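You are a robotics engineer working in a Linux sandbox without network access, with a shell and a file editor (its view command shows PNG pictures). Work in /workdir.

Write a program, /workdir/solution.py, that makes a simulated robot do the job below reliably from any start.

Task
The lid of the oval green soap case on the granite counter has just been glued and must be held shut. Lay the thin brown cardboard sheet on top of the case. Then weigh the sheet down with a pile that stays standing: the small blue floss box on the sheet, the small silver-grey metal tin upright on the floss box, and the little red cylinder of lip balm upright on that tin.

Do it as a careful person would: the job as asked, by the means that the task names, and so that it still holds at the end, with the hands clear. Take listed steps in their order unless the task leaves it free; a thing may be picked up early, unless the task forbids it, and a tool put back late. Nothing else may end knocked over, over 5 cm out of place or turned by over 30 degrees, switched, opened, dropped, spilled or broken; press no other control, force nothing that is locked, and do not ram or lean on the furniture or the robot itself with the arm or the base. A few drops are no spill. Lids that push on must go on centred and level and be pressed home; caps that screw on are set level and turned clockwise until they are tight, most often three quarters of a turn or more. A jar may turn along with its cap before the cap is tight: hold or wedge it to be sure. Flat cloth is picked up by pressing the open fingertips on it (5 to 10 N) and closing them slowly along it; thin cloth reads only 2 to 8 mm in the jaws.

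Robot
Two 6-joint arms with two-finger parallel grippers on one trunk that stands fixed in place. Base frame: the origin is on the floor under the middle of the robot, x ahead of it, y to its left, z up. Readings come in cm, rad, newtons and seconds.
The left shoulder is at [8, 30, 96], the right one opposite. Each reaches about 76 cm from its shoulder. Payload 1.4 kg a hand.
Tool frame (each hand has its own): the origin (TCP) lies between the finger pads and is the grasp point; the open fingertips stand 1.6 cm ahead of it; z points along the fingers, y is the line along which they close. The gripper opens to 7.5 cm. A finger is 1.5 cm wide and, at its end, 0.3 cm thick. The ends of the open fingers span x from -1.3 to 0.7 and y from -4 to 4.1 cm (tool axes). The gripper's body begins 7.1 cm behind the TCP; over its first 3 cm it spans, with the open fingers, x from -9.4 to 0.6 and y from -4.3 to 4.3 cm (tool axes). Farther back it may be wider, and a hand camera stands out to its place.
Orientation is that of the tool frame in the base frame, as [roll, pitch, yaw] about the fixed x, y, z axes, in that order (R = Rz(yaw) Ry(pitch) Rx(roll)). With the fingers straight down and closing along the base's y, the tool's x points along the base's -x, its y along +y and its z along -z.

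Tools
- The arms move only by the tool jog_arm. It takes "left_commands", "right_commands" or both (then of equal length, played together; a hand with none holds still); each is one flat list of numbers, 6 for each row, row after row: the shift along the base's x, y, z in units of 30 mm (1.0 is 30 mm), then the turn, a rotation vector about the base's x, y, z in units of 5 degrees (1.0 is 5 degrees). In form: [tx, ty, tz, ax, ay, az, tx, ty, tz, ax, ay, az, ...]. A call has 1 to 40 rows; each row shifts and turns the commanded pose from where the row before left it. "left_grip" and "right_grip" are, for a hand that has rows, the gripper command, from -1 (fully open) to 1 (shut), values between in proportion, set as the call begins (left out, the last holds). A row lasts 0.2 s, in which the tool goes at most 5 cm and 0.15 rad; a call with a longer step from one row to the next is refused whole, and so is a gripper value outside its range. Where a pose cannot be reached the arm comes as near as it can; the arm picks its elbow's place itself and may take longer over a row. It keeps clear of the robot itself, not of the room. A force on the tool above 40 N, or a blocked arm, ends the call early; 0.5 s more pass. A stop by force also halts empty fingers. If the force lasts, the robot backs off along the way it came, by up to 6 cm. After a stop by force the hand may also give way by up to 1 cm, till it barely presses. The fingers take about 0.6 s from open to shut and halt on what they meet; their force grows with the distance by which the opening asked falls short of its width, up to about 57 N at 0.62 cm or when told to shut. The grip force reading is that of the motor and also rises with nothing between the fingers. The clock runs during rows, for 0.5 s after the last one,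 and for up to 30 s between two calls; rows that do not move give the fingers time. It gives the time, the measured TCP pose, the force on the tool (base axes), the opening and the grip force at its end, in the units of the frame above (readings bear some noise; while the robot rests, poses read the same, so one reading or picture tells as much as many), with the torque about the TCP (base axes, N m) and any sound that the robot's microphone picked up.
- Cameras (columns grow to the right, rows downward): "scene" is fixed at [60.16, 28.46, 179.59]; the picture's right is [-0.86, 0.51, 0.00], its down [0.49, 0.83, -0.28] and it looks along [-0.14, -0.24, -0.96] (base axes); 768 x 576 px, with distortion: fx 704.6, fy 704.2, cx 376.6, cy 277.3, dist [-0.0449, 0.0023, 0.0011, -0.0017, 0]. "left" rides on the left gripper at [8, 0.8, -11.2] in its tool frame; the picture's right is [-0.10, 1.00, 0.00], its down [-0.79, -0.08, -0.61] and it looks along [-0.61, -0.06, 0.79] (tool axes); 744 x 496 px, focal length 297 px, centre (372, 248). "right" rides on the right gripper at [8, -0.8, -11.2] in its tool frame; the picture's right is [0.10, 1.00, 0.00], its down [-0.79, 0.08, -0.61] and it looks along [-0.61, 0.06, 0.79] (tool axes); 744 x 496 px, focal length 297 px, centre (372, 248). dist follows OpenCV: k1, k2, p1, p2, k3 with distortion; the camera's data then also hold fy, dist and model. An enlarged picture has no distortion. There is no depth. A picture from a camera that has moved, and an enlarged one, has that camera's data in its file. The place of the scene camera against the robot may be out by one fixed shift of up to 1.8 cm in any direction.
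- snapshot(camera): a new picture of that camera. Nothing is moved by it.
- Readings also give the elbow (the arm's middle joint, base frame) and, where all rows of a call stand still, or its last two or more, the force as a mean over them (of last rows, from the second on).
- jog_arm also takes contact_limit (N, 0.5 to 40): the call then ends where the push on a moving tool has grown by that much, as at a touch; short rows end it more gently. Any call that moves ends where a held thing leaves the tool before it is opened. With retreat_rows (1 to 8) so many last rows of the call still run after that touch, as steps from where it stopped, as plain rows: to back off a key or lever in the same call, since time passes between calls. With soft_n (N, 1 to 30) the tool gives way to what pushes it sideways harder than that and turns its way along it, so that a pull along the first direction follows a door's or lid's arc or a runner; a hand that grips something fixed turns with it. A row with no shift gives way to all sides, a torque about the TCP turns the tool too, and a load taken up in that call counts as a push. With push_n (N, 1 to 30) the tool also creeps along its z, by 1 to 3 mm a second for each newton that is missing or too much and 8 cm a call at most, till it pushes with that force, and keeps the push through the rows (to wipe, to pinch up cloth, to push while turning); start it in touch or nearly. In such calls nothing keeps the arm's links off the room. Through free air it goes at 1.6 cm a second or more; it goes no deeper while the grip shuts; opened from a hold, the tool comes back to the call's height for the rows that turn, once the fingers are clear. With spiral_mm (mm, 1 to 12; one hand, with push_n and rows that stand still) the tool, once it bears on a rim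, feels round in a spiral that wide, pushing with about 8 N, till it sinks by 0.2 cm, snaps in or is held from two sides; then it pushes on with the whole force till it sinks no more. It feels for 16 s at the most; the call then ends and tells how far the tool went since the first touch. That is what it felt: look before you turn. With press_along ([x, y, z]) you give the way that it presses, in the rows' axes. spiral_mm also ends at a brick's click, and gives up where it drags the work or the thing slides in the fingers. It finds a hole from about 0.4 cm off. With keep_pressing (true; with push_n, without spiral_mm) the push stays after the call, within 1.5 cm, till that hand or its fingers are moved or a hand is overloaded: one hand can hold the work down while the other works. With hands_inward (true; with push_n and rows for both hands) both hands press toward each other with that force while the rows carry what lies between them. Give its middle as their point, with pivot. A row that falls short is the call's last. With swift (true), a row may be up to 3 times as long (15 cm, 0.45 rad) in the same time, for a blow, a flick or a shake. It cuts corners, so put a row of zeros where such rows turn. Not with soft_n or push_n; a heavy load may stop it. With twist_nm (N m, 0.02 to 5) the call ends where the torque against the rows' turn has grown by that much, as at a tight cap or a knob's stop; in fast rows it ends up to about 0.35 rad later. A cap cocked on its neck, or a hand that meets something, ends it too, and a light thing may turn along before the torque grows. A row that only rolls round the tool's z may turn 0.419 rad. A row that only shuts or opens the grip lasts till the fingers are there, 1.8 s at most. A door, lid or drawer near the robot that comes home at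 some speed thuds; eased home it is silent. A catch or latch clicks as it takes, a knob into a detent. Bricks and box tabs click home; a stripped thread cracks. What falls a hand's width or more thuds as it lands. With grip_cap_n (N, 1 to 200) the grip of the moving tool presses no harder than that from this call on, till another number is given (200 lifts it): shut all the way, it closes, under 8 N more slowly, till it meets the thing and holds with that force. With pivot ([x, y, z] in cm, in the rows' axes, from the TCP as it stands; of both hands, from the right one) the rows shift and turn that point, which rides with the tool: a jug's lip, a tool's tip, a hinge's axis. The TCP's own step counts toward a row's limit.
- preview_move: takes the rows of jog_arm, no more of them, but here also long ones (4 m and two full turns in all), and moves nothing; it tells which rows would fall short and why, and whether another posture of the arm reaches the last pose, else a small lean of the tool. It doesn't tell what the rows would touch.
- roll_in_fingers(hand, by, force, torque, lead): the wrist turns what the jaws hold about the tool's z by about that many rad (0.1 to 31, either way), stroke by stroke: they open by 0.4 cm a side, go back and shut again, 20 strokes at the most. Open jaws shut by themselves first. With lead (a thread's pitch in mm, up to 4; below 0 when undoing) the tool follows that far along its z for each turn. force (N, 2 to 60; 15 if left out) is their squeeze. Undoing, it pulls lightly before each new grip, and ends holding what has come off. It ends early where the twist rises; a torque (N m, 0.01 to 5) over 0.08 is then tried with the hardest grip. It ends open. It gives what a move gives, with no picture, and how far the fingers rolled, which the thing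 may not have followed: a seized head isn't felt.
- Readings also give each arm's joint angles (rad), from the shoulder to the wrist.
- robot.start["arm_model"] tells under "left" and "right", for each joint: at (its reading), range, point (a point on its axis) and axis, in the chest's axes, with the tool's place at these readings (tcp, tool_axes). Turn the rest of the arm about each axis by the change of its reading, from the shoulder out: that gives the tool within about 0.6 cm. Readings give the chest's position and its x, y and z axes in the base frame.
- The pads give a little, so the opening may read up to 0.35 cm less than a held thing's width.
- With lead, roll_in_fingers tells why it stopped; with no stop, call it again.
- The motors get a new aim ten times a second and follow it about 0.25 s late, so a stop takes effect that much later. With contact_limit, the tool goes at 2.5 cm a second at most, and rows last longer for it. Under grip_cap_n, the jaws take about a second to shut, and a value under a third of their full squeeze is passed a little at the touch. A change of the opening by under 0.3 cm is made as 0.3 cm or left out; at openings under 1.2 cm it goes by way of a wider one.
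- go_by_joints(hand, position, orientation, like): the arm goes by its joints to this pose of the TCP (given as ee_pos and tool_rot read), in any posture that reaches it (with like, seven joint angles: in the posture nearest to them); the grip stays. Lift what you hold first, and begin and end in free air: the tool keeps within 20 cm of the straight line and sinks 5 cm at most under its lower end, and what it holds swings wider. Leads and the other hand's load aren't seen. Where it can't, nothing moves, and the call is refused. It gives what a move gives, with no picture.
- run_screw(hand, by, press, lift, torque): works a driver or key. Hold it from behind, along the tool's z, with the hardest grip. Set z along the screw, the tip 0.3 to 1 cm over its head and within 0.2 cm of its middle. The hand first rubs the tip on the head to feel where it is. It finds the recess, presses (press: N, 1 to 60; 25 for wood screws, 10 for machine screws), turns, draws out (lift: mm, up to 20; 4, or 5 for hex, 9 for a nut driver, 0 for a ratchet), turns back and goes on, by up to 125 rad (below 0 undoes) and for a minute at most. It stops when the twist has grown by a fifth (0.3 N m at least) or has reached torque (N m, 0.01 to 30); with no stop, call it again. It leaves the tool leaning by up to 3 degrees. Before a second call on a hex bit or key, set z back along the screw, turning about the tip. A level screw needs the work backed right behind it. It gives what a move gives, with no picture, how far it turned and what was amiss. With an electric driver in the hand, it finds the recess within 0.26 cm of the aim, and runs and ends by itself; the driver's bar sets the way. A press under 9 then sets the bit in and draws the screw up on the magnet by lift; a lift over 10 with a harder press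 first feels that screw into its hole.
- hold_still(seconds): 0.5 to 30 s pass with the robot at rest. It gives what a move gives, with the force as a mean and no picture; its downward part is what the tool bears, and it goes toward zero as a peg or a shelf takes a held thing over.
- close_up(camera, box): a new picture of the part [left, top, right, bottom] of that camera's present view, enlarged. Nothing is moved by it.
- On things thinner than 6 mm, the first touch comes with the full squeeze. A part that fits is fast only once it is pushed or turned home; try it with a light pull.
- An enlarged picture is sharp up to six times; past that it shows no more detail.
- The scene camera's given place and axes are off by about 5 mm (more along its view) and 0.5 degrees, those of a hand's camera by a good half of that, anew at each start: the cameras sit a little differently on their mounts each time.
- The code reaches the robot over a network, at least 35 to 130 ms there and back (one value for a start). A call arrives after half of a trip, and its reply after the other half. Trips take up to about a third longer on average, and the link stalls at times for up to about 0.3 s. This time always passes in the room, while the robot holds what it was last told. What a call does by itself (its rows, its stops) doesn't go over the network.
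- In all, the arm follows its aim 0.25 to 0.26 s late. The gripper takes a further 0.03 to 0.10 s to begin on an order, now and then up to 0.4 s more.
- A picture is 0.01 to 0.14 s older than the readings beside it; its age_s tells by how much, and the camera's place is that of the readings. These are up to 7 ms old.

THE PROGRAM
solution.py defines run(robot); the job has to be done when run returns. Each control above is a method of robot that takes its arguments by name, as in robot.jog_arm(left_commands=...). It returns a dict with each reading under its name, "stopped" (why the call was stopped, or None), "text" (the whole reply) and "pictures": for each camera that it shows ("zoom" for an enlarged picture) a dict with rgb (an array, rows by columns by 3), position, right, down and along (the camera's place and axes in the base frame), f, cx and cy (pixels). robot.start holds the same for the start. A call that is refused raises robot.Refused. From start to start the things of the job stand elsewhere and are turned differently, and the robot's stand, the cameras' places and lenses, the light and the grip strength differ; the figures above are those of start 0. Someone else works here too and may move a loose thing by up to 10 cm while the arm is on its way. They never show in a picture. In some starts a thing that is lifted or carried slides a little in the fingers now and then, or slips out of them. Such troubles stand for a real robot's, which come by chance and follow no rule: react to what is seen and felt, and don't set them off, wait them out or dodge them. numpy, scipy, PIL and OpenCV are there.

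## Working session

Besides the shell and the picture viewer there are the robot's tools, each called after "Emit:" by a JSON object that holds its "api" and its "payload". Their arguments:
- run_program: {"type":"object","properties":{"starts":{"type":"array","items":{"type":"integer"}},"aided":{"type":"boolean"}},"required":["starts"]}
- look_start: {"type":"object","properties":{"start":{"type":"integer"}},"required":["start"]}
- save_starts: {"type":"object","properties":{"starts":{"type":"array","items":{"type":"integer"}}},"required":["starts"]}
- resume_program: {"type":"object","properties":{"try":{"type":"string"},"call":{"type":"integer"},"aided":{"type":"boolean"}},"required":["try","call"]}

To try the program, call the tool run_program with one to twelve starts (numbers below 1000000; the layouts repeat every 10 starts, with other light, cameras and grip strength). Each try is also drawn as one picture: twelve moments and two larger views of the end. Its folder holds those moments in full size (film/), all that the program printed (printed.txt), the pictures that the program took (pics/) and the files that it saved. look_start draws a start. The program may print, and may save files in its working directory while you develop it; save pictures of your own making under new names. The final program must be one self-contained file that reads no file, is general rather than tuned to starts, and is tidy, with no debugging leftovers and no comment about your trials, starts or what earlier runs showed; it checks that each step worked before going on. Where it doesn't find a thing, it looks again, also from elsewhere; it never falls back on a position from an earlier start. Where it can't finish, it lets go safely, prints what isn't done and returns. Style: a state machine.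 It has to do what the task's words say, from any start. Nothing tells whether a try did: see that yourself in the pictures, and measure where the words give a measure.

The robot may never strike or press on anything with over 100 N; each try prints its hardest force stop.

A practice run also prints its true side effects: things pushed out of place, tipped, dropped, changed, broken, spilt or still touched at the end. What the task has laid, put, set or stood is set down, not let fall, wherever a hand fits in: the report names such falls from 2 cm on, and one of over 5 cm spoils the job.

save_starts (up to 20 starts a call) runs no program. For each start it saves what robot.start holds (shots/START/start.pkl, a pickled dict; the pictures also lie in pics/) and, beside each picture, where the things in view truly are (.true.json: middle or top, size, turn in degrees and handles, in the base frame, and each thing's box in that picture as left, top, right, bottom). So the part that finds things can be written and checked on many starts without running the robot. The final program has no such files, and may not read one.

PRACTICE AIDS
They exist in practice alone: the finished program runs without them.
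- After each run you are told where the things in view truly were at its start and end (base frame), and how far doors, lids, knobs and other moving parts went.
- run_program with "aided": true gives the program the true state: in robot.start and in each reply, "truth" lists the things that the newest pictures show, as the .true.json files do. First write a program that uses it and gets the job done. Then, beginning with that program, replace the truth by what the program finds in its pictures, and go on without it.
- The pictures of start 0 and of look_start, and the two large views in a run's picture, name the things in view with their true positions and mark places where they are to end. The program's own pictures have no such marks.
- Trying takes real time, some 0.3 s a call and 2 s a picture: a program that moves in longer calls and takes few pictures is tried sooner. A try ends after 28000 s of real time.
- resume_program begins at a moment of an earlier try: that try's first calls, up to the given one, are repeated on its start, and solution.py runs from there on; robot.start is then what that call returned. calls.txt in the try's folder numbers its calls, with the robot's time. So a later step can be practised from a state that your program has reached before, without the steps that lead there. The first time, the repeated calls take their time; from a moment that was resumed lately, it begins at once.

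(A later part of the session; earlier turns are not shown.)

```bash
cd /workdir && cat build.sh && wc src/*.py dev/*.py && cat src/00*.py src/10_shapes.py 2>/dev/null
```

```text
#!/bin/sh
cd /workdir && cat src/[0-9]*.py > solution.py
[ "$1" = dev ] && cat dev/debug.py >> solution.py
python3 -m py_compile solution.py && wc -l solution.py
   227   1126   8605 src/10_shapes.py
   266   1578  12786 src/20_vision.py
   162   1035   9271 src/30_counter.py
   262   1527  13504 src/40_arm.py
   288   1755  14357 src/50_planning.py
   423   2017  18928 src/60_job.py
    77    444   4144 dev/debug.py
     8     43    576 dev/ed.py
    39    116   2440 dev/exp_cal.py
    17     43   1022 dev/exp_fric.py
    32     89   2189 dev/exp_grip.py
    25     87   1267 dev/exp_prev.py
    33     83   1718 dev/kin.py
    21     79   1399 dev/lib.py
    13     42    698 dev/mont.py
    15     51    696 dev/ov.py
    12     65    951 dev/seat.py
     8     30    406 dev/show.py
    21     71    912 dev/t1.py
    21     61   1717 dev/t10.py
    19     34   1031 dev/t11.py
    12     28    630 dev/t12.py
    13     31    780 dev/t13.py
    40    116   2494 dev/t14.py
    18     69   1247 dev/t15.py
    29    138   2385 dev/t16.py
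    23     75   1383 dev/t17.py
    23     83   1450 dev/t18.py
    22     65   1512 dev/t19.py
    22     58    819 dev/t2.py
    16     46    901 dev/t20.py
     7     22    399 dev/t21.py
    17     50    997 dev/t22.py
    22     64   1496 dev/t3.py
    22     59   1425 dev/t4.py
    21     68   1489 dev/t5.py
    16     59   1052 dev/t6.py
     9     28    416 dev/t7.py
    15     78   1073 dev/t8.py
    11     32    817 dev/t9.py
    57    147   3284 dev/vis.py
  2404  11692 124666 total
"""Hold the soap case's lid shut: lay the cardboard sheet on it and pile floss box, tin and lip balm on top.

Lengths are in cm and angles in rad. Places are kept in the scene camera's version of the base frame. Each hand
learns where it truly is in that frame by matching its camera's pictures to the pattern of the granite.
"""
import copy
from collections import namedtuple
from contextlib import suppress
from enum import Enum, auto
from functools import cache, cached_property, reduce
from itertools import product

import cv2
import numpy as np
from scipy.optimize import least_squares
from scipy.spatial import ConvexHull
from scipy.spatial.distance import cdist
from scipy.spatial.transform import Rotation

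DEG = np.pi / 180
UP = np.array([0.0, 0.0, 1.0])


class Trouble(Exception):
    """A step did not go as planned."""


# ---------------------------------------------------------------- poses and shapes

def rotation(vector):
    return Rotation.from_rotvec(vector).as_matrix()


def turn_of(matrix):
    return Rotation.from_matrix(matrix).as_rotvec()


def heading(vector):
    return np.arctan2(vector[..., 1], vector[..., 0])


def level(yaw):
    return np.stack([np.cos(yaw), np.sin(yaw), np.zeros_like(yaw)], -1)


def combinations(*choices):
    """Every combination of the choices, as one array for each of them."""
    return [values.ravel() for values in np.meshgrid(*choices, indexing="ij")]


class Pose(namedtuple("Pose", "p R")):
    """A rigid frame, or an array of them: origin p, axes in the columns of R."""

    def __call__(self, points):
        return points @ self.R.swapaxes(-1, -2) + (self.p[..., None, :] if np.ndim(points) > 1 else self.p)

    def __matmul__(self, other):
        return Pose((self.R @ other.p[..., None])[..., 0] + self.p, self.R @ other.R)

    def inverse(self):
        back = self.R.swapaxes(-1, -2)
        return Pose(-(back @ self.p[..., None])[..., 0], back)

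    def at(self, index):
        return Pose(self.p[index], self.R[index])

    def shifted(self, shift):
        return Pose(self.p + shift, self.R)

    def twisted(self, twist):
        """Shifted by the first half of the twist and turned about its own origin by the second."""
        return Pose(self.p + twist[..., :3], rotation(twist[..., 3:]) @ self.R)

    def twist_to(self, other):
        return np.concatenate([other.p - self.p, turn_of(other.R @ self.R.swapaxes(-1, -2))], -1)

    @property
    def tilt(self):
        return np.arccos(np.clip(self.R[..., 2, 2], -1, 1))


def lever(arms):
    """Matrices that carry a twist over to a point that lies `arms` from its origin."""
    out = np.tile(np.eye(6), (*arms.shape[:-1], 1, 1))
    out[..., :3, 3:] = np.cross(arms[..., None, :], np.eye(3))
    return out


def standing(position, yaw=0.0):
    return Pose(np.array(position, float), rotation(np.multiply.outer(yaw, UP)))


def aimed(position, yaw, pitch, roll=0.0):
    """Tool pose whose fingers point `pitch` up from straight down, toward `yaw`."""
    angles = np.stack(np.broadcast_arrays(yaw, np.pi - pitch, roll), -1)
    axes = Rotation.from_euler("ZYZ", angles).as_matrix()
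    return Pose(np.broadcast_to(position, angles.shape).astype(float), axes)


ORIGIN = standing((0, 0, 0))


class Solid:
    """A convex body, given by its corners."""

    def __init__(self, corners):
        self.corners = np.array(corners, float)
        self.hull = ConvexHull(self.corners)
        self.planes = np.unique(self.hull.equations.round(4), axis=0)
        self.middle = (self.corners.min(0) + self.corners.max(0)) / 2
        self.radius = np.linalg.norm(self.corners - self.middle, axis=1).max()

    def distance(self, points):
        """Lower bound of the distance from points in the body's frame; negative inside."""
        return (points @ self.planes[:, :3].T + self.planes[:, 3]).max(-1)

    @cached_property
    def skin(self):
        """Points, about a centimetre apart, along the body's edges and across its faces."""
        starts, ends = (self.corners[np.roll(self.hull.simplices, k, 1).ravel()] for k in (0, 1))
        points = np.concatenate([np.linspace(a, b, 2 + int(np.linalg.norm(b - a))) for a, b in zip(starts, ends)])
        points = points[np.argsort(-np.linalg.norm(points - self.middle, axis=1))]
        return points[np.unique(np.floor((points - self.middle) / 1.3), axis=0, return_index=True)[1]]

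    def hides(self, eye, points):
        """Whether the body lies between the eye and each point, all in the body's frame."""
        start = self.planes[:, :3] @ eye + self.planes[:, 3]
        rate = (points - eye) @ self.planes[:, :3].T
        crossing = -start / np.where(np.abs(rate) < 1e-9, 1e-9, rate)
        enter = np.where(rate < 0, crossing, 0).max(1)
        leave = np.where(rate >= 0, crossing, 1).min(1)
        return enter < leave


def block(xs, ys, zs):
    return Solid([(x, y, z) for x in xs for y in ys for z in zs])


def lathe(half_x, half_y, profile, sides=32):
    """Oval body from (relative radius, height) pairs."""
    angles = np.arange(sides) * 2 * np.pi / sides
    return Solid([(k * half_x * np.cos(a), k * half_y * np.sin(a), z) for k, z in profile for a in angles])


def bevelled_block(half_x, half_y, height, bevel):
    insets = ((0, bevel, bevel), (bevel, 0, bevel), (bevel, bevel, 0))
    return Solid([(sx * (half_x - a), sy * (half_y - b), z) for a, b, c in insets
                  for sx in (-1, 1) for sy in (-1, 1) for z in (c, height - c)])


def can(radius, height, bevel):
    k = 1 - bevel / radius
    return lathe(radius, radius, [(k, 0), (1, bevel), (1, height - bevel), (k, height)])


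# ---------------------------------------------------------------- the things of the job

def ramp(value, low, high):
    return np.clip((value - low) / (high - low), 0, 1)


def is_green(r, g, b):
    return ramp((g - np.maximum(r, b)) / (g + 15), 0.08, 0.25)


def is_blue(r, g, b):
    return ramp((b - np.maximum(r, g)) / (b + 15), 0.15, 0.38)


def is_blue_or_label(r, g, b):
    return np.maximum(is_blue(r, g, b), ramp((b - g) / (r + 15), -0.12, -0.05) * ramp(r, 90, 130))


def is_granite(r, g, b):
    return ramp((r - b) / (r + 15), 0.15, 0.3) * ramp(r - g, 0, 5)


def is_red(r, g, b):
    return ramp((r - np.maximum(g, b)) / (r + 15), 0.42, 0.58)


def is_cardboard(r, g, b):
    yellow, orange = (g - b) / (r + 15), (r - g) / (r + 15)
    return ramp(yellow, 0.17, 0.25) * ramp(orange, 0.05, 0.12) * ramp(orange, 0.42, 0.34) * ramp(r, 50, 80)


def is_metal(r, g, b):
    top, bottom = np.maximum(np.maximum(r, g), b), np.minimum(np.minimum(r, g), b)
    return ramp((top - bottom) / (top + 30), 0.32, 0.2) * ramp(top, 215, 180) * ramp(top, 15, 35)


def is_dark(r, g, b):
    return ramp(np.maximum(np.maximum(r, g), b), 130, 90)


class Thing:
    """Something that is known by its shape and colour. Its origin is the middle of its foot.

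    `top` lists the (solid, colour) patches that it shows from above, `topples` the axes about which it can fall
    over, and `grips` where to hold it: how high, and how far short of its middle.
    """

    def __init__(self, name, solid, colour, top=None, round=False, topples=(), grips=()):
        self.name, self.solid, self.round, self.grips = name, solid, round, grips
        self.size = np.ptp(solid.corners, axis=0)
        self.side = ((solid, colour),)
        self.top = top or self.side
        self.rests = [ORIGIN] + [self.resting(rotation(np.multiply(axis, np.pi / 2))) for axis in topples]

    def resting(self, axes):
        """The pose in which the thing, turned like that, touches the level zero with its middle over the origin."""
        return Pose(-np.r_[axes[:2] @ self.solid.middle, (self.solid.corners @ axes[2]).min()], axes)

    def shows_yaw(self, pose):
        return not self.round or pose.tilt > 1


FLOSS_BOX = bevelled_block(2.9, 3.1, 3.0, 0.2)
CASE = Thing("soap case", lathe(6.45, 4.6, [(0.66, 0), (0.93, 1), (1, 2.35), (0.95, 3.35), (0.63, 4)]), is_green)
SHEET = Thing("cardboard sheet", block((-9.25, 9.25), (-5, 5), (0, 0.4)), is_cardboard)
FLOSS = Thing("floss box", FLOSS_BOX, is_blue, top=((FLOSS_BOX, is_blue), (FLOSS_BOX, is_blue_or_label)),
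              topples=((1, 0, 0), (0, 1, 0)), grips=((1.9, 0), (2.3, 0), (2.3, 1.2)))
TIN = Thing("tin", can(2.4, 7.0, 0.15), is_metal, top=((lathe(2.4, 2.4, [(1, 6.85), (0.94, 7)]), is_metal),),
            round=True, topples=((0, 1, 0),), grips=((4.2, 0), (5.2, 0)))
BALM = Thing("lip balm", can(1.6, 6.0, 0.15), is_red, round=True, topples=((0, 1, 0),), grips=((3.6, 0), (4.5, 0)))
PILE = (CASE, SHEET, FLOSS, TIN, BALM)
```

```bash
cd /workdir && cat src/20_vision.py
```

```text
# ---------------------------------------------------------------- pictures

def white_balanced(image):
    """The image with the colour cast taken out that its pale tiles show."""
    pixels = image[::4, ::4].reshape(-1, 3)
    top = pixels.max(1)
    pale = (top > 120) & (top < 250) & (pixels.min(1) > 0.75 * top)
    if pale.mean() < 0.08:
        return image
    cast = np.median(pixels[pale] / top[pale, None], axis=0)
    return image * (cast.mean() / cast)


class View:
    """A picture, without distortion, and the pose of the camera that took it."""

    def __init__(self, picture):
        axes = Rotation.from_matrix(np.c_[picture["right"], picture["down"], picture["along"]]).as_matrix()
        self.pose = Pose(np.array(picture["position"], float), axes)
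        self.K = np.array([[picture["f"], 0, picture["cx"] - 0.5],
                           [0, picture.get("fy", picture["f"]), picture["cy"] - 0.5], [0, 0, 1]])
        self.rgb = np.ascontiguousarray(picture["rgb"])
        if np.any(picture.get("dist", 0)):
            self.rgb = cv2.undistort(self.rgb, self.K, np.array(picture["dist"], float))
        self.size = self.rgb.shape[1::-1]
        self.smooth = white_balanced(cv2.GaussianBlur(self.rgb.astype(np.float32), (0, 0), 0.7))
        self.colours = {}

    def colour(self, test):
        if test not in self.colours:
            self.colours[test] = test(*cv2.split(self.smooth)).astype(np.float32)
        return self.colours[test]

    def project(self, points):
        seen = (points - self.pose.p) @ self.pose.R @ self.K.T
        return seen[..., :2] / np.maximum(seen[..., 2:], 1.0)

    def shows(self, pixels, border=3):
        return np.all((pixels > border) & (pixels < np.array(self.size) - 1 - border), axis=-1)

    def rays(self, pixels):
        return (pixels - self.K[:2, 2]) / np.diag(self.K)[:2] @ self.pose.R[:, :2].T + self.pose.R[:, 2]

    def on_level(self, pixels, z):
        rays = self.rays(pixels)
        return self.pose.p + rays * ((z - self.pose.p[2]) / rays[:, 2:])


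def sample(image, pixels):
    """Image values at a two-dimensional array of pixels."""
    pixels = pixels.astype(np.float32)
    return cv2.remap(image, pixels[..., 0], pixels[..., 1], cv2.INTER_LINEAR, borderMode=cv2.BORDER_REPLICATE)


def hidden(view, points, blockers):
    out = ~view.shows(view.project(points))
    for solid, pose in blockers:
        local = pose.inverse()
        out |= solid.hides(local(view.pose.p), local(points))
    return out


def outline(view, solid, pose, count=140):
    """Evenly spaced points of a body's outline in a view, with their outward directions in the picture."""
    corners = pose(solid.corners)
    pixels = view.project(corners)
    order = cv2.convexHull(pixels.astype(np.float32), returnPoints=False)[:, 0]
    corners, pixels = corners[order], pixels[order]
    edges = np.roll(pixels, -1, 0) - pixels
    lengths = np.linalg.norm(edges, axis=1) + 1e-9
    ends = np.cumsum(lengths)
    along = (np.arange(count) + 0.5) * ends[-1] / count
    k = np.searchsorted(ends, along)
    share = 1 - (ends[k] - along) / lengths[k]
    points = corners[k] + share[:, None] * (np.roll(corners, -1, 0) - corners)[k]
    return points, (edges[:, ::-1] * [1, -1] / lengths[:, None])[k]


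def edge_profiles(view, colour, pixels, normals, offsets):
    """How much each place along each normal looks like the edge of something of that colour."""
    at = pixels[:, None] + offsets[:, None] * normals[:, None]
    across = normals[:, None]
    along = across[..., ::-1] * [1, -1]
    step = sum(sample(view.smooth, at + 0.7 * across + k * along) - sample(view.smooth, at - 0.7 * across + k * along)
               for k in (-1.2, 0, 1.2)) / 3
    strength = np.linalg.norm(step, axis=-1)
    inside, outside = (sample(view.colour(colour), at + k * across) for k in (-2.5, 2.5))
    return strength, strength / (strength + 20) * (0.2 + 0.8 * inside) * (1 - 0.7 * outside)


def patches(view, thing, pose):
    """The coloured patches by which a thing is known from where the view is taken."""
    eye = pose.inverse()(view.pose.p) - thing.solid.middle
    return thing.top if eye[2] > 0.75 * np.linalg.norm(eye) else thing.side


def coverage(view, solid, colour, pose, blockers):
    """The colour at the visible ones of 160 points spread over a silhouette."""
    rim, _ = outline(view, solid, pose, 40)
    middle = pose(solid.middle)
    points = np.concatenate([middle + k * (rim - middle) for k in (0.25, 0.5, 0.7, 0.85)])
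    return sample(view.colour(colour), view.project(points)[None])[0][~hidden(view, points, blockers)]


class Fit(namedtuple("Fit", "pose edge colour visible")):
    """A pose, and the shares of its visible outline on edges, of its visible area in colour, and of its area in view."""

    @property
    def merit(self):
        return (self.edge + 0.5 * self.colour) * min(1, self.visible / 0.4)

    @property
    def good(self):
        return self.edge > 0.4 and self.colour > 0.4 and self.visible > 0.25

    @property
    def gone(self):
        return self.visible > 0.5 and (self.colour < 0.35 or self.edge < 0.2)


def freedom(shift, turn=(0, 0, 0), axes=np.eye(3)):
    """Twists, as columns, by which a pose is uncertain: so much along and about each of the given axes."""
    twists = np.kron(np.eye(2), axes) * np.r_[shift, turn]
    return twists[:, np.any(twists, axis=0)]


def fit_outline(group, views, free, blockers=()):
    """Move a group of (thing, pose) as one, by up to 2.5 times `free`, till its outlines lie on edges in the views.

    `blockers` are the other (solid, pose) pairs that may hide it. The fit tells the pose of the first thing.
    """
    guess = group[0][1]
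    rng = np.random.default_rng(0)
    amount, edge = np.zeros(free.shape[1]), 0.0

    def sights(anchor):
        placed = [(thing, anchor @ guess.inverse() @ pose) for thing, pose in group]
        for view in views:
            for thing, pose in placed:
                others = [(other.solid, at) for other, at in placed if other is not thing] + list(blockers)
                for solid, colour in patches(view, thing, pose):
                    yield view, solid, colour, pose, others

    for scope in (2.5, 0.8, 0, 0, 0):
        anchor = guess.twisted(free @ amount)
        rates, lines = [], []
        for view, solid, colour, pose, others in sights(anchor):
            points, normals = outline(view, solid, pose)
            visible = ~hidden(view, points, others)
            points, normals = points[visible], normals[visible]
            if len(points):
                pixels = view.project(points)
                moved = points + 0.01 * (free[:3].T[:, None] + np.cross(free[3:].T[:, None], points - anchor.p))
                rates.append(100 * np.einsum("kni,ni->nk", view.project(moved) - pixels, normals))
                lines.append((view, colour, pixels, normals))
        if sum(map(len, rates)) < 15:
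            return Fit(guess, 0.0, 0.0, 0.0)
        rates = np.concatenate(rates)
        reach = np.ceil(min(80, 2.5 + scope * np.linalg.norm(rates, axis=1).max()))
        offsets = np.arange(-reach, reach + 0.1, 0.5)
        strength, score = map(np.concatenate, zip(*(edge_profiles(*line, offsets) for line in lines)))
        if scope:
            amount = amount + coarse_step(score, rates, reach, scope, amount, rng)
        else:
            step, edge = fine_step(strength, score, rates, offsets, amount)
            amount = amount + step
    anchor = guess.twisted(free @ amount)
    seen = [coverage(*sight) for sight in sights(anchor)]
    colours = np.concatenate(seen)
    return Fit(anchor, edge, colours.sum() / max(len(colours), 1), max(map(len, seen)) / 160)


def coarse_step(score, rates, reach, scope, amount, rng):
    """Random search, narrowing round the best trials, for the step that puts most outline points on edges."""
    rows, size = np.arange(len(rates)), rates.shape[1]
    trials = rng.uniform(-scope, scope, (3000, size))
    for blur in (0.25, 0.12, 0.05, 0.02):
        width = np.clip(blur * reach, 1.0, 8.0)
        soft = cv2.GaussianBlur(cv2.dilate(score, np.ones((1, int(width) | 1))), (0, 1), width)
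        index = np.clip(np.rint(2 * (trials @ rates.T + reach)).astype(int), 0, score.shape[1] - 1)
        merit = soft[rows, index].mean(1) - 0.002 * ((trials + amount) ** 2).sum(1)
        best = trials[np.argsort(-merit)[:40]]
        trials = np.repeat(best, 40, 0) + rng.normal(0, 0.6 * blur * scope, (1600, size))
        trials[:40] = best
    return best[0]


def fine_step(strength, score, rates, offsets, amount):
    """Robust least-squares step onto the nearest edges, and the share of the outline that then lies on one."""
    rows = np.arange(len(rates))
    peak = np.clip(score.argmax(1), 2, len(offsets) - 3)
    around = peak[:, None] + np.arange(-2, 3)
    near = strength[rows[:, None], around]
    near = near - near.min(1, keepdims=True) + 1e-6
    target = (near * offsets[around]).sum(1) / near.sum(1)
    found, step = score[rows, peak], np.zeros_like(amount)
    for _ in range(4):
        weighted = rates.T * found / (1 + (target - rates @ step) ** 2 / 0.5)
        step = np.linalg.solve(weighted @ rates + np.eye(len(amount)), weighted @ target - amount)
    return step, np.mean((found > 0.12) & (np.abs(target - rates @ step) < 1.2))


def contrast(view, thing, pose):
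    """Share of the right colour within a thing's last patch, less that in a band round it; the first need only show."""
    band = max(2, int(0.8 * view.K[0, 0] / np.linalg.norm(pose.p - view.pose.p)))
    merits = []
    for solid, colour in patches(view, thing, pose):
        hull = cv2.convexHull(view.project(pose(solid.corners)).astype(np.float32))[:, 0]
        low = np.maximum(hull.min(0).astype(int) - band, 0)
        high = np.minimum(hull.max(0).astype(int) + band + 1, view.size)
        if np.any(high - low < 3):
            return -1.0
        inside = np.zeros((high - low)[::-1], np.uint8)
        cv2.fillConvexPoly(inside, np.rint(4 * (hull - low)).astype(np.int32), 1, shift=2)
        ring = cv2.dilate(inside, np.ones((2 * band + 1,) * 2, np.uint8)) - inside
        patch = view.colour(colour)[low[1]:high[1], low[0]:high[0]]
        merits.append((patch * inside).sum() / max(cv2.contourArea(hull), inside.sum(), 1) - cv2.mean(patch, ring)[0])
    return min(2.5 * merits[0], merits[-1])


def candidates(view, thing, spots, rest, count=4):
    """The best few poses of a thing that rests as `rest` does, turned about the vertical, at one of `spots`."""
    spots = spots[view.shows(view.project(spots))]
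    if not len(spots):
        return
    solid, colour = patches(view, thing, standing(np.median(spots, axis=0)) @ rest)[0]
    pixels = view.project(spots + UP * rest(solid.middle)[2])
    scale = solid.radius * view.K[0, 0] / np.median(np.linalg.norm(spots - view.pose.p, axis=1))
    inner, outer = (sample(cv2.GaussianBlur(view.colour(colour), (0, 0), k * scale), pixels[None])[0]
                    for k in (0.35, 1.0))
    promise = inner - 0.7 * outer
    yaws = np.arange(0, 180, 15) * DEG if thing.shows_yaw(rest) else [0.0]
    for _ in range(count):
        if promise.max() < 0.1:
            return
        away = np.linalg.norm((spots - spots[promise.argmax()]) * [1, 1, 10], axis=1)
        promise[away < 4] = 0
        poses = [standing(spot, yaw) @ rest for spot in spots[away < 2.2] for yaw in yaws]
        merits = [contrast(view, thing, pose) for pose in poses]
        if max(merits) > 0.2:
            yield poses[np.argmax(merits)]


def best_fit(thing, guesses, view, free, blockers):
    return max((fit_outline([(thing, guess)], [view], free, blockers) for guess in guesses), key=lambda fit: fit.merit)


def fit_resting(view, thing, pose, blockers, spread=0.5, rise=0.0):
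    """Fit a thing that rests on something level at about `pose`."""
    free = freedom((spread, spread, rise), (0, 0, 0.2 * spread * thing.shows_yaw(pose)))
    free = lever(pose.p - pose(thing.solid.middle)) @ free
    guesses = [pose, pose @ standing((0, 0, 0), np.pi / 2)] if thing is FLOSS and pose.tilt < 1 else [pose]
    return best_fit(thing, guesses, view, free, blockers)


def likeness(view, thing, fit):
    return fit.merit + contrast(view, thing, fit.pose) - 0.1 * fit.pose.tilt


def search(view, thing, spots, blockers):
    """Fits of a thing in all the ways in which it may rest on one of `spots`, the likeliest first."""
    fits = [fit_resting(view, thing, guess, blockers)
            for rest in thing.rests for guess in candidates(view, thing, spots, rest)]
    fits = [fit for fit in fits if np.hypot(*(spots - fit.pose(thing.solid.middle))[:, :2].T).min() < 0.8]
    return sorted(fits, key=lambda fit: -likeness(view, thing, fit))
```

```bash
cd /workdir && cat src/30_counter.py src/40_arm.py
```

```text
# ---------------------------------------------------------------- the counter

def best_run(values):
    """The stretch of values with the largest sum."""
    sums = np.r_[0, np.cumsum(values)]
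    stop = np.argmax(sums - np.minimum.accumulate(sums))
    return slice(np.argmin(sums[:stop + 1]), stop)


class Counter:
    """The counter top: its edges, a map of its granite, and the basin and clutter on it."""

    CELL = 0.08
    THICKNESS = 3.0

    def __init__(self, views, height, low, high):
        """Map the level `height` between the corners `low` and `high`; later views are laid over earlier ones."""
        self.z, self.origin = height, np.array(low, float)
        self.cells = tuple(((np.array(high) - low) / self.CELL).astype(int))
        image = np.zeros((*self.cells[::-1], 3), np.float32)
        for view in views:
            seen = self.from_above(view, np.ones(view.rgb.shape[:2], np.float32)) > 0.999
            image[seen] = self.from_above(view, view.rgb)[seen]
        self.grey = cv2.cvtColor(image, cv2.COLOR_RGB2GRAY)
        self.granite = self.find_granite(self.from_above(views[0], views[0].smooth))
        if self.granite.sum() * self.CELL ** 2 < 200:
            raise Trouble("the counter is not in view")
        front = best_run(self.granite.sum(0) * self.CELL - 8).start
        rows = best_run(self.granite[:, front:front + int(35 / self.CELL)].sum(1) * self.CELL - 5)
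        self.front, self.right = self.origin + self.CELL * np.array([front, rows.start])
        self.left = self.origin[1] + self.CELL * rows.stop
        self.corner = standing([self.front, self.right, self.z])
        self.slab = block((0, 90), (0, 90), (-self.THICKNESS, 0))
        self.granite &= self.on_top(self.grid(), 0.0)
        self.basin = self.find_basin()
        self.identified, self.clutter = {}, np.zeros(self.granite.shape)

    def homography(self, view):
        """From cells of the map to pixels of the view."""
        corner = np.r_[self.origin, self.z] - view.pose.p
        return view.K @ view.pose.R.T @ np.c_[[self.CELL, 0, 0], [0, self.CELL, 0], corner]

    def from_above(self, view, image):
        flags = cv2.INTER_LINEAR | cv2.WARP_INVERSE_MAP
        return cv2.warpPerspective(image, self.homography(view), self.cells, flags=flags)

    def disc(self, diameter):
        return cv2.getStructuringElement(cv2.MORPH_ELLIPSE, (int(diameter / self.CELL) | 1,) * 2)

    def find_granite(self, image):
        """Mask of the brown, speckled parts of the map that hang together."""
        def blur(values, width):
            return cv2.GaussianBlur(values, (0, 0), width / self.CELL)

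        slope = np.array(np.gradient(np.log(blur(self.grey, 0.15) + 25), self.CELL))
        slope /= np.maximum(1, np.linalg.norm(slope, axis=0) / 0.5)
        xx, xy, yy = (blur(slope[i] * slope[j], 0.6) for i, j in ((0, 0), (0, 1), (1, 1)))
        weakest = np.sqrt(np.maximum((xx + yy) / 2 - np.hypot((xx - yy) / 2, xy), 0))
        brown = is_granite(*cv2.split(blur(image, 0.4))) > 0.2
        mask = cv2.morphologyEx(((weakest > 0.19) & brown).astype(np.uint8), cv2.MORPH_CLOSE, self.disc(0.8))
        mask = cv2.morphologyEx(mask, cv2.MORPH_OPEN, self.disc(2.2))
        _, labels, stats, _ = cv2.connectedComponentsWithStats(mask)
        large = np.nonzero(stats[:, cv2.CC_STAT_AREA] * self.CELL ** 2 > 25)[0][1:]
        return np.isin(labels, large).astype(np.uint8)

    def fit_edges(self, view, known):
        """Sharpen the front and right edges, where none of the `known` (thing, pose) pairs hides them."""
        far = [block((x, 200), (y, 200), (-5, 1)) for x, y in ((25, -20), (-20, self.left - self.right - 5))]
        blockers = [(part, self.corner) for part in far] + [(thing.solid, pose) for thing, pose in known]
        slab = Thing("counter", block((0, 40), (0, 60), (-self.THICKNESS, 0)), is_granite)
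        self.corner = fit_outline([(slab, self.corner)], [view], freedom((0.6, 0.6, 0), (0, 0, 0.006)), blockers).pose
        self.front, self.right = self.corner.p[:2]

    def find_basin(self):
        """Middle and radius of the wide round gap in the granite that has the longest rim."""
        rim = self.grid()[self.granite > cv2.erode(self.granite, None)][::8]
        middles = self.grid(6)[self.granite[::6, ::6] == 0]
        middles = middles[self.on_top(middles, 10.0)]
        distances = cdist(middles, rim)
        radii = distances.min(1)
        best = np.argmax((distances < radii[:, None] + 0.8).sum(1) * (radii > 10))
        return middles[best, :2], radii[best]

    def grid(self, step=1):
        columns, rows = np.meshgrid(*(np.arange(0, n, step) for n in self.cells))
        return np.dstack([self.origin + self.CELL * np.dstack([columns, rows]), np.full(rows.shape, self.z)])

    def on_top(self, points, margin):
        x, y = points[..., 0], points[..., 1]
        return (x > self.front + margin) & (y > self.right + margin) & (y < self.left - margin)

    def from_basin(self, points):
        middle, radius = self.basin
        return np.linalg.norm(points[..., :2] - middle, axis=-1) - radius

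    def spots(self):
        """Places, close together, at which something may stand."""
        points = self.grid(8).reshape(-1, 3)
        return points[self.on_top(points, -1.0) & (self.from_basin(points) > 0)]

    def identify(self, view, thing, pose):
        """Whatever stands on the counter is clutter to keep clear of, till it is identified as a thing of the job."""
        self.identified.setdefault(thing, pose(thing.solid.corners))
        cover = np.zeros(view.rgb.shape[:2], np.uint8)
        for corners in self.identified.values():
            cv2.fillConvexPoly(cover, cv2.convexHull(view.project(corners).astype(np.int32)), 1)
        free = cv2.dilate(self.from_above(view, cover), self.disc(3.0)) | self.granite
        grid = self.grid()
        clutter = ((free == 0) & self.on_top(grid, 0.5) & (self.from_basin(grid) > 1.0)).astype(np.uint8)
        clutter = cv2.morphologyEx(clutter, cv2.MORPH_OPEN, self.disc(3.0))
        self.clutter = cv2.distanceTransform(1 - clutter, cv2.DIST_L2, 5) * self.CELL

    def from_clutter(self, points):
        cell = np.clip(np.rint((points[..., :2] - self.origin) / self.CELL).astype(int), 0, np.array(self.cells) - 1)
        return self.clutter[cell[..., 1], cell[..., 0]]

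    def place_camera(self, view, blockers, searches):
        """The true pose of a camera that sees the granite and its covariance, or None."""
        view = copy.copy(view)
        grey = cv2.cvtColor(view.rgb, cv2.COLOR_RGB2GRAY).astype(np.float32)
        for search in searches:
            expected, found = self.match_granite(view, grey, blockers, search)
            if len(found) < 20:
                return None
            _, agree = cv2.findHomography(expected, found, cv2.RANSAC, 2.5 if search > 20 else 1.5, maxIters=5000)
            if agree is None or agree.sum() < 20:
                return None
            agree = agree.ravel() > 0
            points, found, guess = view.on_level(expected[agree], self.z), found[agree], view.pose

            def misses(twist):
                view.pose = guess.twisted(twist)
                return np.r_[(view.project(points) - found).ravel(), twist[:3] / 3, twist[3:] / 0.1]

            solved = least_squares(misses, np.zeros(6), loss="soft_l1")
            view.pose = guess.twisted(solved.x)
        return view.pose, 2.0 * np.linalg.inv(solved.jac.T @ solved.jac)

    def match_granite(self, view, grey, blockers, search):
        """Pixels at which patches of the map are expected in a view, and those at which they are found."""
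        (width, height), half_x, half_y = view.size, 12, 8
        homography = self.homography(view)
        fine = cv2.warpPerspective(self.grey, [[3, 0, 1], [0, 3, 1], [0, 0, 1]] @ homography, (3 * width, 3 * height))
        drawn = cv2.resize(fine, view.size, interpolation=cv2.INTER_AREA)
        usable = cv2.warpPerspective(self.granite, homography, view.size, flags=cv2.INTER_NEAREST)
        usable = cv2.erode(usable, np.ones((2 * half_y - 3, 2 * half_x - 3), np.uint8), borderValue=0)
        pixels = np.mgrid[half_x:width - half_x:12, half_y:height - half_y:8].reshape(2, -1).T
        pixels = pixels[(usable[pixels[:, 1], pixels[:, 0]] > 0) & (view.rays(pixels)[:, 2] < -0.1)]
        expected, found = [], []
        for x, y in pixels[~hidden(view, view.on_level(pixels, self.z), blockers)]:
            left, top = max(0, x - half_x - search), max(0, y - half_y - search)
            match = cv2.matchTemplate(grey[top:y + half_y + search + 1, left:x + half_x + search + 1],
                                      drawn[y - half_y:y + half_y + 1, x - half_x:x + half_x + 1], cv2.TM_CCOEFF_NORMED)
            _, best, _, (i, j) = cv2.minMaxLoc(match)
            if best > 0.55 and 0 < i < match.shape[1] - 1 and 0 < j < match.shape[0] - 1:
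                before, after = match[[j, j - 1], [i - 1, i]], match[[j, j + 1], [i + 1, i]]
                between = 0.5 * (before - after) / np.minimum(before + after - 2 * best, -1e-6)
                expected.append((x, y))
                found.append(between + (left + half_x + i, top + half_y + j))
        return np.array(expected, float), np.array(found)


# ---------------------------------------------------------------- the arms

WIDEST = 7.5
BLADE = np.array([(0.45, 0, 1.55), (0.45, 0.15, 1.55), (-0.6, 0, 1.55), (-0.6, 0.15, 1.55),
                  (0.8, 0, -4.9), (0.8, 2, -4.9), (-5.5, 0, -4.9), (-1, 2, -4.9)])
FINGERS = {side: Thing("finger", Solid(BLADE * [1, side, 1]), is_dark) for side in (1, -1)}
ROOTS = {side: block((-9.4, 0.7), (0, 2.4 * side), (-7.1, -4.9)) for side in (1, -1)}
RAIL = block((-9.4, 0.8), (-4.3, 4.3), (-9, -5))
MOTOR = Solid(lathe(1, 1, [(3, -9), (3.6, -15), (4.2, -18), (4.2, -27)], 8).corners - [4.45, 0, 0])
STALK = block((-1.5, 7.6), (-1.2, 1.2), (-12.4, -11.6))
CAMERA = block((-1, 1), (-1, 1), (-2, 0))
CUBE = block((-1, 1), (-1, 1), (-1, 1)).corners


def gripper(opening):
    """The (solid, pose) pairs of a gripper in its tool frame; the two blades come first."""
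    jaws = {side: standing((0, side * opening / 2, 0)) for side in (1, -1)}
    return ([(FINGERS[side].solid, jaw) for side, jaw in jaws.items()]
            + [(ROOTS[side], jaw) for side, jaw in jaws.items()] + [(RAIL, ORIGIN)])


def span(twists):
    """Length of twists, a turn counting as the way of a point 25 cm from its axis."""
    return np.linalg.norm(twists * [1, 1, 1, 25, 25, 25], axis=-1)


class Chain:
    """An arm's kinematics, and a Kalman filter for how far its tool truly is from where the motors tell."""

    # The causes of that error: shift, turn and scale of the map, offsets of the joints, shift and turn of the tool.
    SPREADS = np.repeat([2.0, 0.5 * DEG, 0.004, 3 * DEG, 0.4, 2 * DEG], [3, 3, 1, 6, 3, 3])
    SCATTER = np.diag(np.repeat([0.1, 0.2 * DEG], 3) ** 2)

    def __init__(self, model, chest):
        self.joints = np.any(model["axis"], axis=1)
        self.zero = np.array(model["at"])[self.joints]
        self.low, self.high = np.array(model["range"])[self.joints].T
        self.points = np.array(model["point"])[self.joints] + chest
        self.axes = np.array(model["axis"])[self.joints]
        self.axes /= np.linalg.norm(self.axes, axis=1, keepdims=True)
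        self.tool = Pose(model["tcp"] + chest, Rotation.from_matrix(np.transpose(model["tool_axes"])).as_matrix())
        upper, fore = np.diff(self.points[1:4], axis=0)
        self.low[2] = self.zero[2] - np.arccos(upper @ fore / np.linalg.norm(upper) / np.linalg.norm(fore)) + 0.2
        self.errors, self.doubts = np.zeros(len(self.SPREADS)), np.diag(self.SPREADS ** 2)

    def nominal(self, postures):
        """Tool poses as the motors tell them, their Jacobians, and the places of the joints."""
        frame, pivots, axes = ORIGIN, [], []
        for point, axis, angles in zip(self.points, self.axes, (postures - self.zero).T):
            turn = rotation(np.multiply.outer(angles, axis))
            frame = frame @ Pose(point - turn @ point, turn)
            pivots.append(frame(point))
            axes.append(frame.R @ axis)
        tool, pivots, axes = frame @ self.tool, np.stack(pivots, -2), np.stack(axes, -2)
        return tool, np.concatenate([np.cross(axes, tool.p[..., None, :] - pivots), axes], -1).swapaxes(-1, -2), pivots

    def causes(self, tool, jacobian):
        """The twist of the tool that each cause of error brings about."""
        arms = tool.p - self.tool.p
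        in_tool, scale = np.zeros_like(jacobian), np.zeros_like(jacobian[..., :1])
        in_tool[..., :3, :3] = in_tool[..., 3:, 3:] = tool.R
        scale[..., :3, 0] = arms
        return np.concatenate([lever(arms), scale, jacobian, in_tool], -1)

    def forward(self, postures):
        tool, jacobian, _ = self.nominal(postures)
        return tool.twisted(self.causes(tool, jacobian) @ self.errors)

    def facing(self, poses):
        """Postures that face an array of poses, from which to solve for them."""
        postures = np.tile([0.0, 0.3, 1.7, 0.3, np.pi / 2, 0.0], (len(poses.p), 1))
        postures[:, 0] = self.axes[0, 2] * heading(poses.p - self.points[0])
        return postures

    def solve(self, poses, seed):
        """Postures for an array of poses, and how far each keeps from the joints' limits (-1: out of reach)."""
        weights = np.array([0.05, 0.05, 0.05, 1, 1, 1])
        postures = np.broadcast_to(seed, (len(poses.p), 6))
        for _ in range(30):
            tool, jacobian, _ = self.nominal(postures)
            miss = tool.twisted(self.causes(tool, jacobian) @ self.errors).twist_to(poses) * weights
            if np.abs(miss).max() < 2e-4:
                break
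            jacobian = jacobian * weights[:, None]
            across = jacobian.swapaxes(1, 2)
            step = (across @ np.linalg.solve(jacobian @ across + 1e-3 * np.eye(6), miss[..., None]))[..., 0]
            step /= np.maximum(1, np.abs(step).max(1, keepdims=True) / 0.5)
            postures = np.clip(postures + step, self.low, self.high)
        slack = np.minimum(postures - self.low, self.high - postures).min(1)
        return postures, np.where(np.abs(miss).max(1) < 3e-3, slack, -1.0)

    def doubt(self, postures):
        """Uncertainty of the true tool pose, as a span."""
        causes = self.causes(*self.nominal(postures)[:2])
        return span(np.sqrt(np.einsum("...ij,jk,...ik->...i", causes, self.doubts, causes)))

    def learn(self, posture, error, covariance):
        """Take in a measured error, unless it is at odds with the earlier ones."""
        causes = self.causes(*self.nominal(posture)[:2])
        surprise = error - causes @ self.errors
        trust = np.linalg.inv(causes @ self.doubts @ causes.T + covariance + self.SCATTER)
        if surprise @ trust @ surprise > 60:
            return False
        gain = self.doubts @ causes.T @ trust
        self.errors = self.errors + gain @ surprise
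        self.doubts = self.doubts - gain @ causes @ self.doubts
        return True


class Arm(Chain):
    """One arm of the robot with its gripper and camera."""

    FRICTION = np.array([0.18, 0.36, 0.42, 0.4, 0.28, 0.26]) * DEG

    def __init__(self, robot, side):
        super().__init__(robot.start["arm_model"][side], np.array(robot.start["chest position"]))
        self.robot, self.side = robot, side
        self.shoulder = self.points[0]
        self.read(robot.start)
        self.stated_mount = self.mount = self.reading.inverse() @ View(robot.start["pictures"][side]).pose
        self.command, self.load = self.reading, None

    def read(self, reply):
        self.posture = np.array(reply[f"{self.side}_joint angles"])[self.joints]
        axes = Rotation.from_euler("xyz", reply[f"{self.side}_tool_rot"]).as_matrix()
        self.reading = Pose(np.array(reply[f"{self.side}_ee_pos"]), axes)
        self.opening = reply[f"{self.side}_grip_width"]

    @property
    def pose(self):
        return self.reading.twisted(self.causes(*self.nominal(self.posture)[:2]) @ self.errors)

    def parts(self, opening):
        return gripper(opening) + [(MOTOR, ORIGIN), (STALK, ORIGIN), (CAMERA, self.mount)]

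    def skin(self, opening, load=None):
        """Points on the hand and on a (thing, pose) in it, and the distance that each is to keep from all else."""
        points = np.concatenate([pose(solid.skin) for solid, pose in self.parts(opening)])
        margins = np.where(points[:, 2] > -0.5, 0.4, 0.8)
        if load:
            points = np.r_[points, load[1](load[0].solid.skin)]
        return points, np.r_[margins, np.full(len(points) - len(margins), 0.5)]

    @property
    def empty(self):
        return self.load is None or self.opening < 0.5 * min(self.load[0].size) - 0.1

    def held(self):
        return [(self.load[0].solid, self.pose @ self.load[1])] if self.load else []

    def jaws(self):
        """What hides things from the hand's own camera."""
        tool = self.pose
        return [(solid, tool @ pose) for solid, pose in gripper(self.opening)]

    def bulk(self):
        """What hides things from the scene camera."""
        tool, pivots = self.pose, self.nominal(self.posture)[2]
        links = [Solid(np.r_[a + 4.5 * CUBE, b + 4.5 * CUBE]) for a, b in zip(pivots[1:4], pivots[2:5])]
        return [(solid, tool @ pose) for solid, pose in self.parts(self.opening)] + [(link, ORIGIN) for link in links]

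    # ---- moving

    def jog(self, twists, **options):
        twists = np.r_[twists, np.zeros((1, 6))]
        pieces = 1 + (span(twists) / 3.5).astype(int)
        twists = np.repeat(twists / pieces[:, None], pieces, axis=0)
        for first in range(0, len(twists), 40):
            rows = twists[first:first + 40]
            commands = {f"{self.side}_commands": (rows / np.repeat([3, 5 * DEG], 3)).ravel().tolist()}
            reply = self.robot.jog_arm(**commands, **options)
            self.read(reply)
            fell_short = reply["stopped"] or "out of reach" in reply["text"]
            self.command = self.reading if fell_short else reduce(Pose.twisted, rows, self.command)
            if reply["stopped"]:
                raise Trouble(f"the {self.side} arm was stopped: {reply['stopped']}")

    def trace(self, postures, step):
        """Postures along straight lines through the given ones, at most `step` apart and closer at both ends."""
        fine = np.concatenate([np.linspace(a, b, 12) for a, b in zip(postures, postures[1:])])
        tools = self.nominal(fine)[0]
        way = np.r_[0, np.cumsum(span(tools.at(np.s_[:-1]).twist_to(tools.at(np.s_[1:]))) + 1e-9)]
        count = np.arange(2 + int(way[-1] / step + min(2.0, way[-1] / step)))
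        marks = np.r_[0, np.cumsum(np.minimum(3, 1 + np.minimum(count, count[::-1])))]
        return np.array([np.interp(marks * way[-1] / marks[-1], way, angles) for angles in fine.T]).T

    def follow(self, postures, step):
        """Go through postures, with each joint's command ahead by as much as friction holds the joint back."""
        tool, jacobian, _ = self.nominal(self.posture)
        lag = np.linalg.lstsq(jacobian, self.reading.twist_to(self.command), rcond=1e-3)[0]
        postures, sense, aims = self.trace(postures, step), np.zeros(6), [self.command]
        for before, after in zip(postures, postures[1:]):
            sense = np.clip(sense + (after - before) / (0.08 * DEG), -1, 1)
            lead = np.where(sense * lag > self.FRICTION, lag, sense * self.FRICTION)
            aims.append(self.nominal(after + lead)[0].twisted(tool.twist_to(self.reading)))
        self.jog([before.twist_to(after) for before, after in zip(aims, aims[1:])])

    def slide(self, twist, step=0.6):
        """Move the tool in a straight line."""
        shares = np.linspace(0, 1, 2 + int(span(twist) / 2))
        poses = self.forward(self.posture).twisted(np.outer(shares, twist))
        self.follow(self.solve(poses, self.posture)[0], step)

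    def settle(self, goal, tolerance=0.15, step=0.6):
        """Slide to a pose and take up what the soft joints leave of the way."""
        for _ in range(4):
            twist = self.pose.twist_to(goal)
            if np.abs(twist[:3]).max() < tolerance and np.abs(twist[3:]).max() < 0.1 * tolerance:
                return
            self.slide(twist, step)
        if np.linalg.norm(goal.p - self.pose.p) > 0.7:
            raise Trouble(f"the {self.side} hand is held up")

    def lower(self, goal):
        """Sink to just under a pose, or till the tool stays behind because its load is borne."""
        stalls = 0
        for _ in range(10):
            twist, height = self.pose.twist_to(goal), self.pose.p[2]
            if stalls == 2 or twist[2] > 0.2:
                return
            steer = 0.6 * (twist[2] < -0.5 and not stalls)
            self.slide(np.r_[steer * twist[:2], 0.5 * twist[2] - 0.25, steer * twist[3:]], 0.3)
            stalls = stalls + 1 if height - self.pose.p[2] < 0.1 else 0

    def open(self, opening=WIDEST):
        self.jog(np.zeros((1, 6)), **{f"{self.side}_grip": float(np.clip(1 - 2 * opening / WIDEST, -1, 1))})

    def shut(self, force):
        self.jog(np.zeros((6, 6)), grip_cap_n=force, **{f"{self.side}_grip": 1.0})

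    # ---- seeing

    def look(self):
        view = View(self.robot.snapshot(camera=self.side)["pictures"][self.side])
        self.reading = view.pose @ self.stated_mount.inverse()
        view.pose = self.pose @ self.mount
        return view

    def find_fingers(self):
        """Correct the camera's place on the hand by where it sees the open fingers."""
        views = [View(self.robot.start["pictures"][self.side]), self.look()]
        for view in views:
            view.pose = self.stated_mount
        fingers = [(FINGERS[side], standing((0, side * WIDEST / 2, 0))) for side in (1, -1)]
        fit = fit_outline(fingers, views, freedom([0.3] * 3, [0.005] * 3), gripper(WIDEST)[2:])
        if fit.edge > 0.35:
            self.mount = fingers[0][1] @ fit.pose.inverse() @ self.stated_mount

    def locate(self, view, counter, blockers):
        """Learn from the granite in a view that was just taken where the hand truly is."""
        searches = (60, 12, 4) if self.doubt(self.posture) > 2 else (24, 6) if self.doubt(self.posture) > 0.6 else (10, 4)
        placed = counter.place_camera(view, blockers + self.jaws() + self.held(), searches)
        if placed is None:
            return False
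        camera, covariance = placed
        tool = camera @ self.mount.inverse()
        carry = lever(tool.p - camera.p)
        learnt = self.learn(self.posture, self.reading.twist_to(tool), carry @ covariance @ carry.T)
        view.pose = self.pose @ self.mount
        return learnt
```

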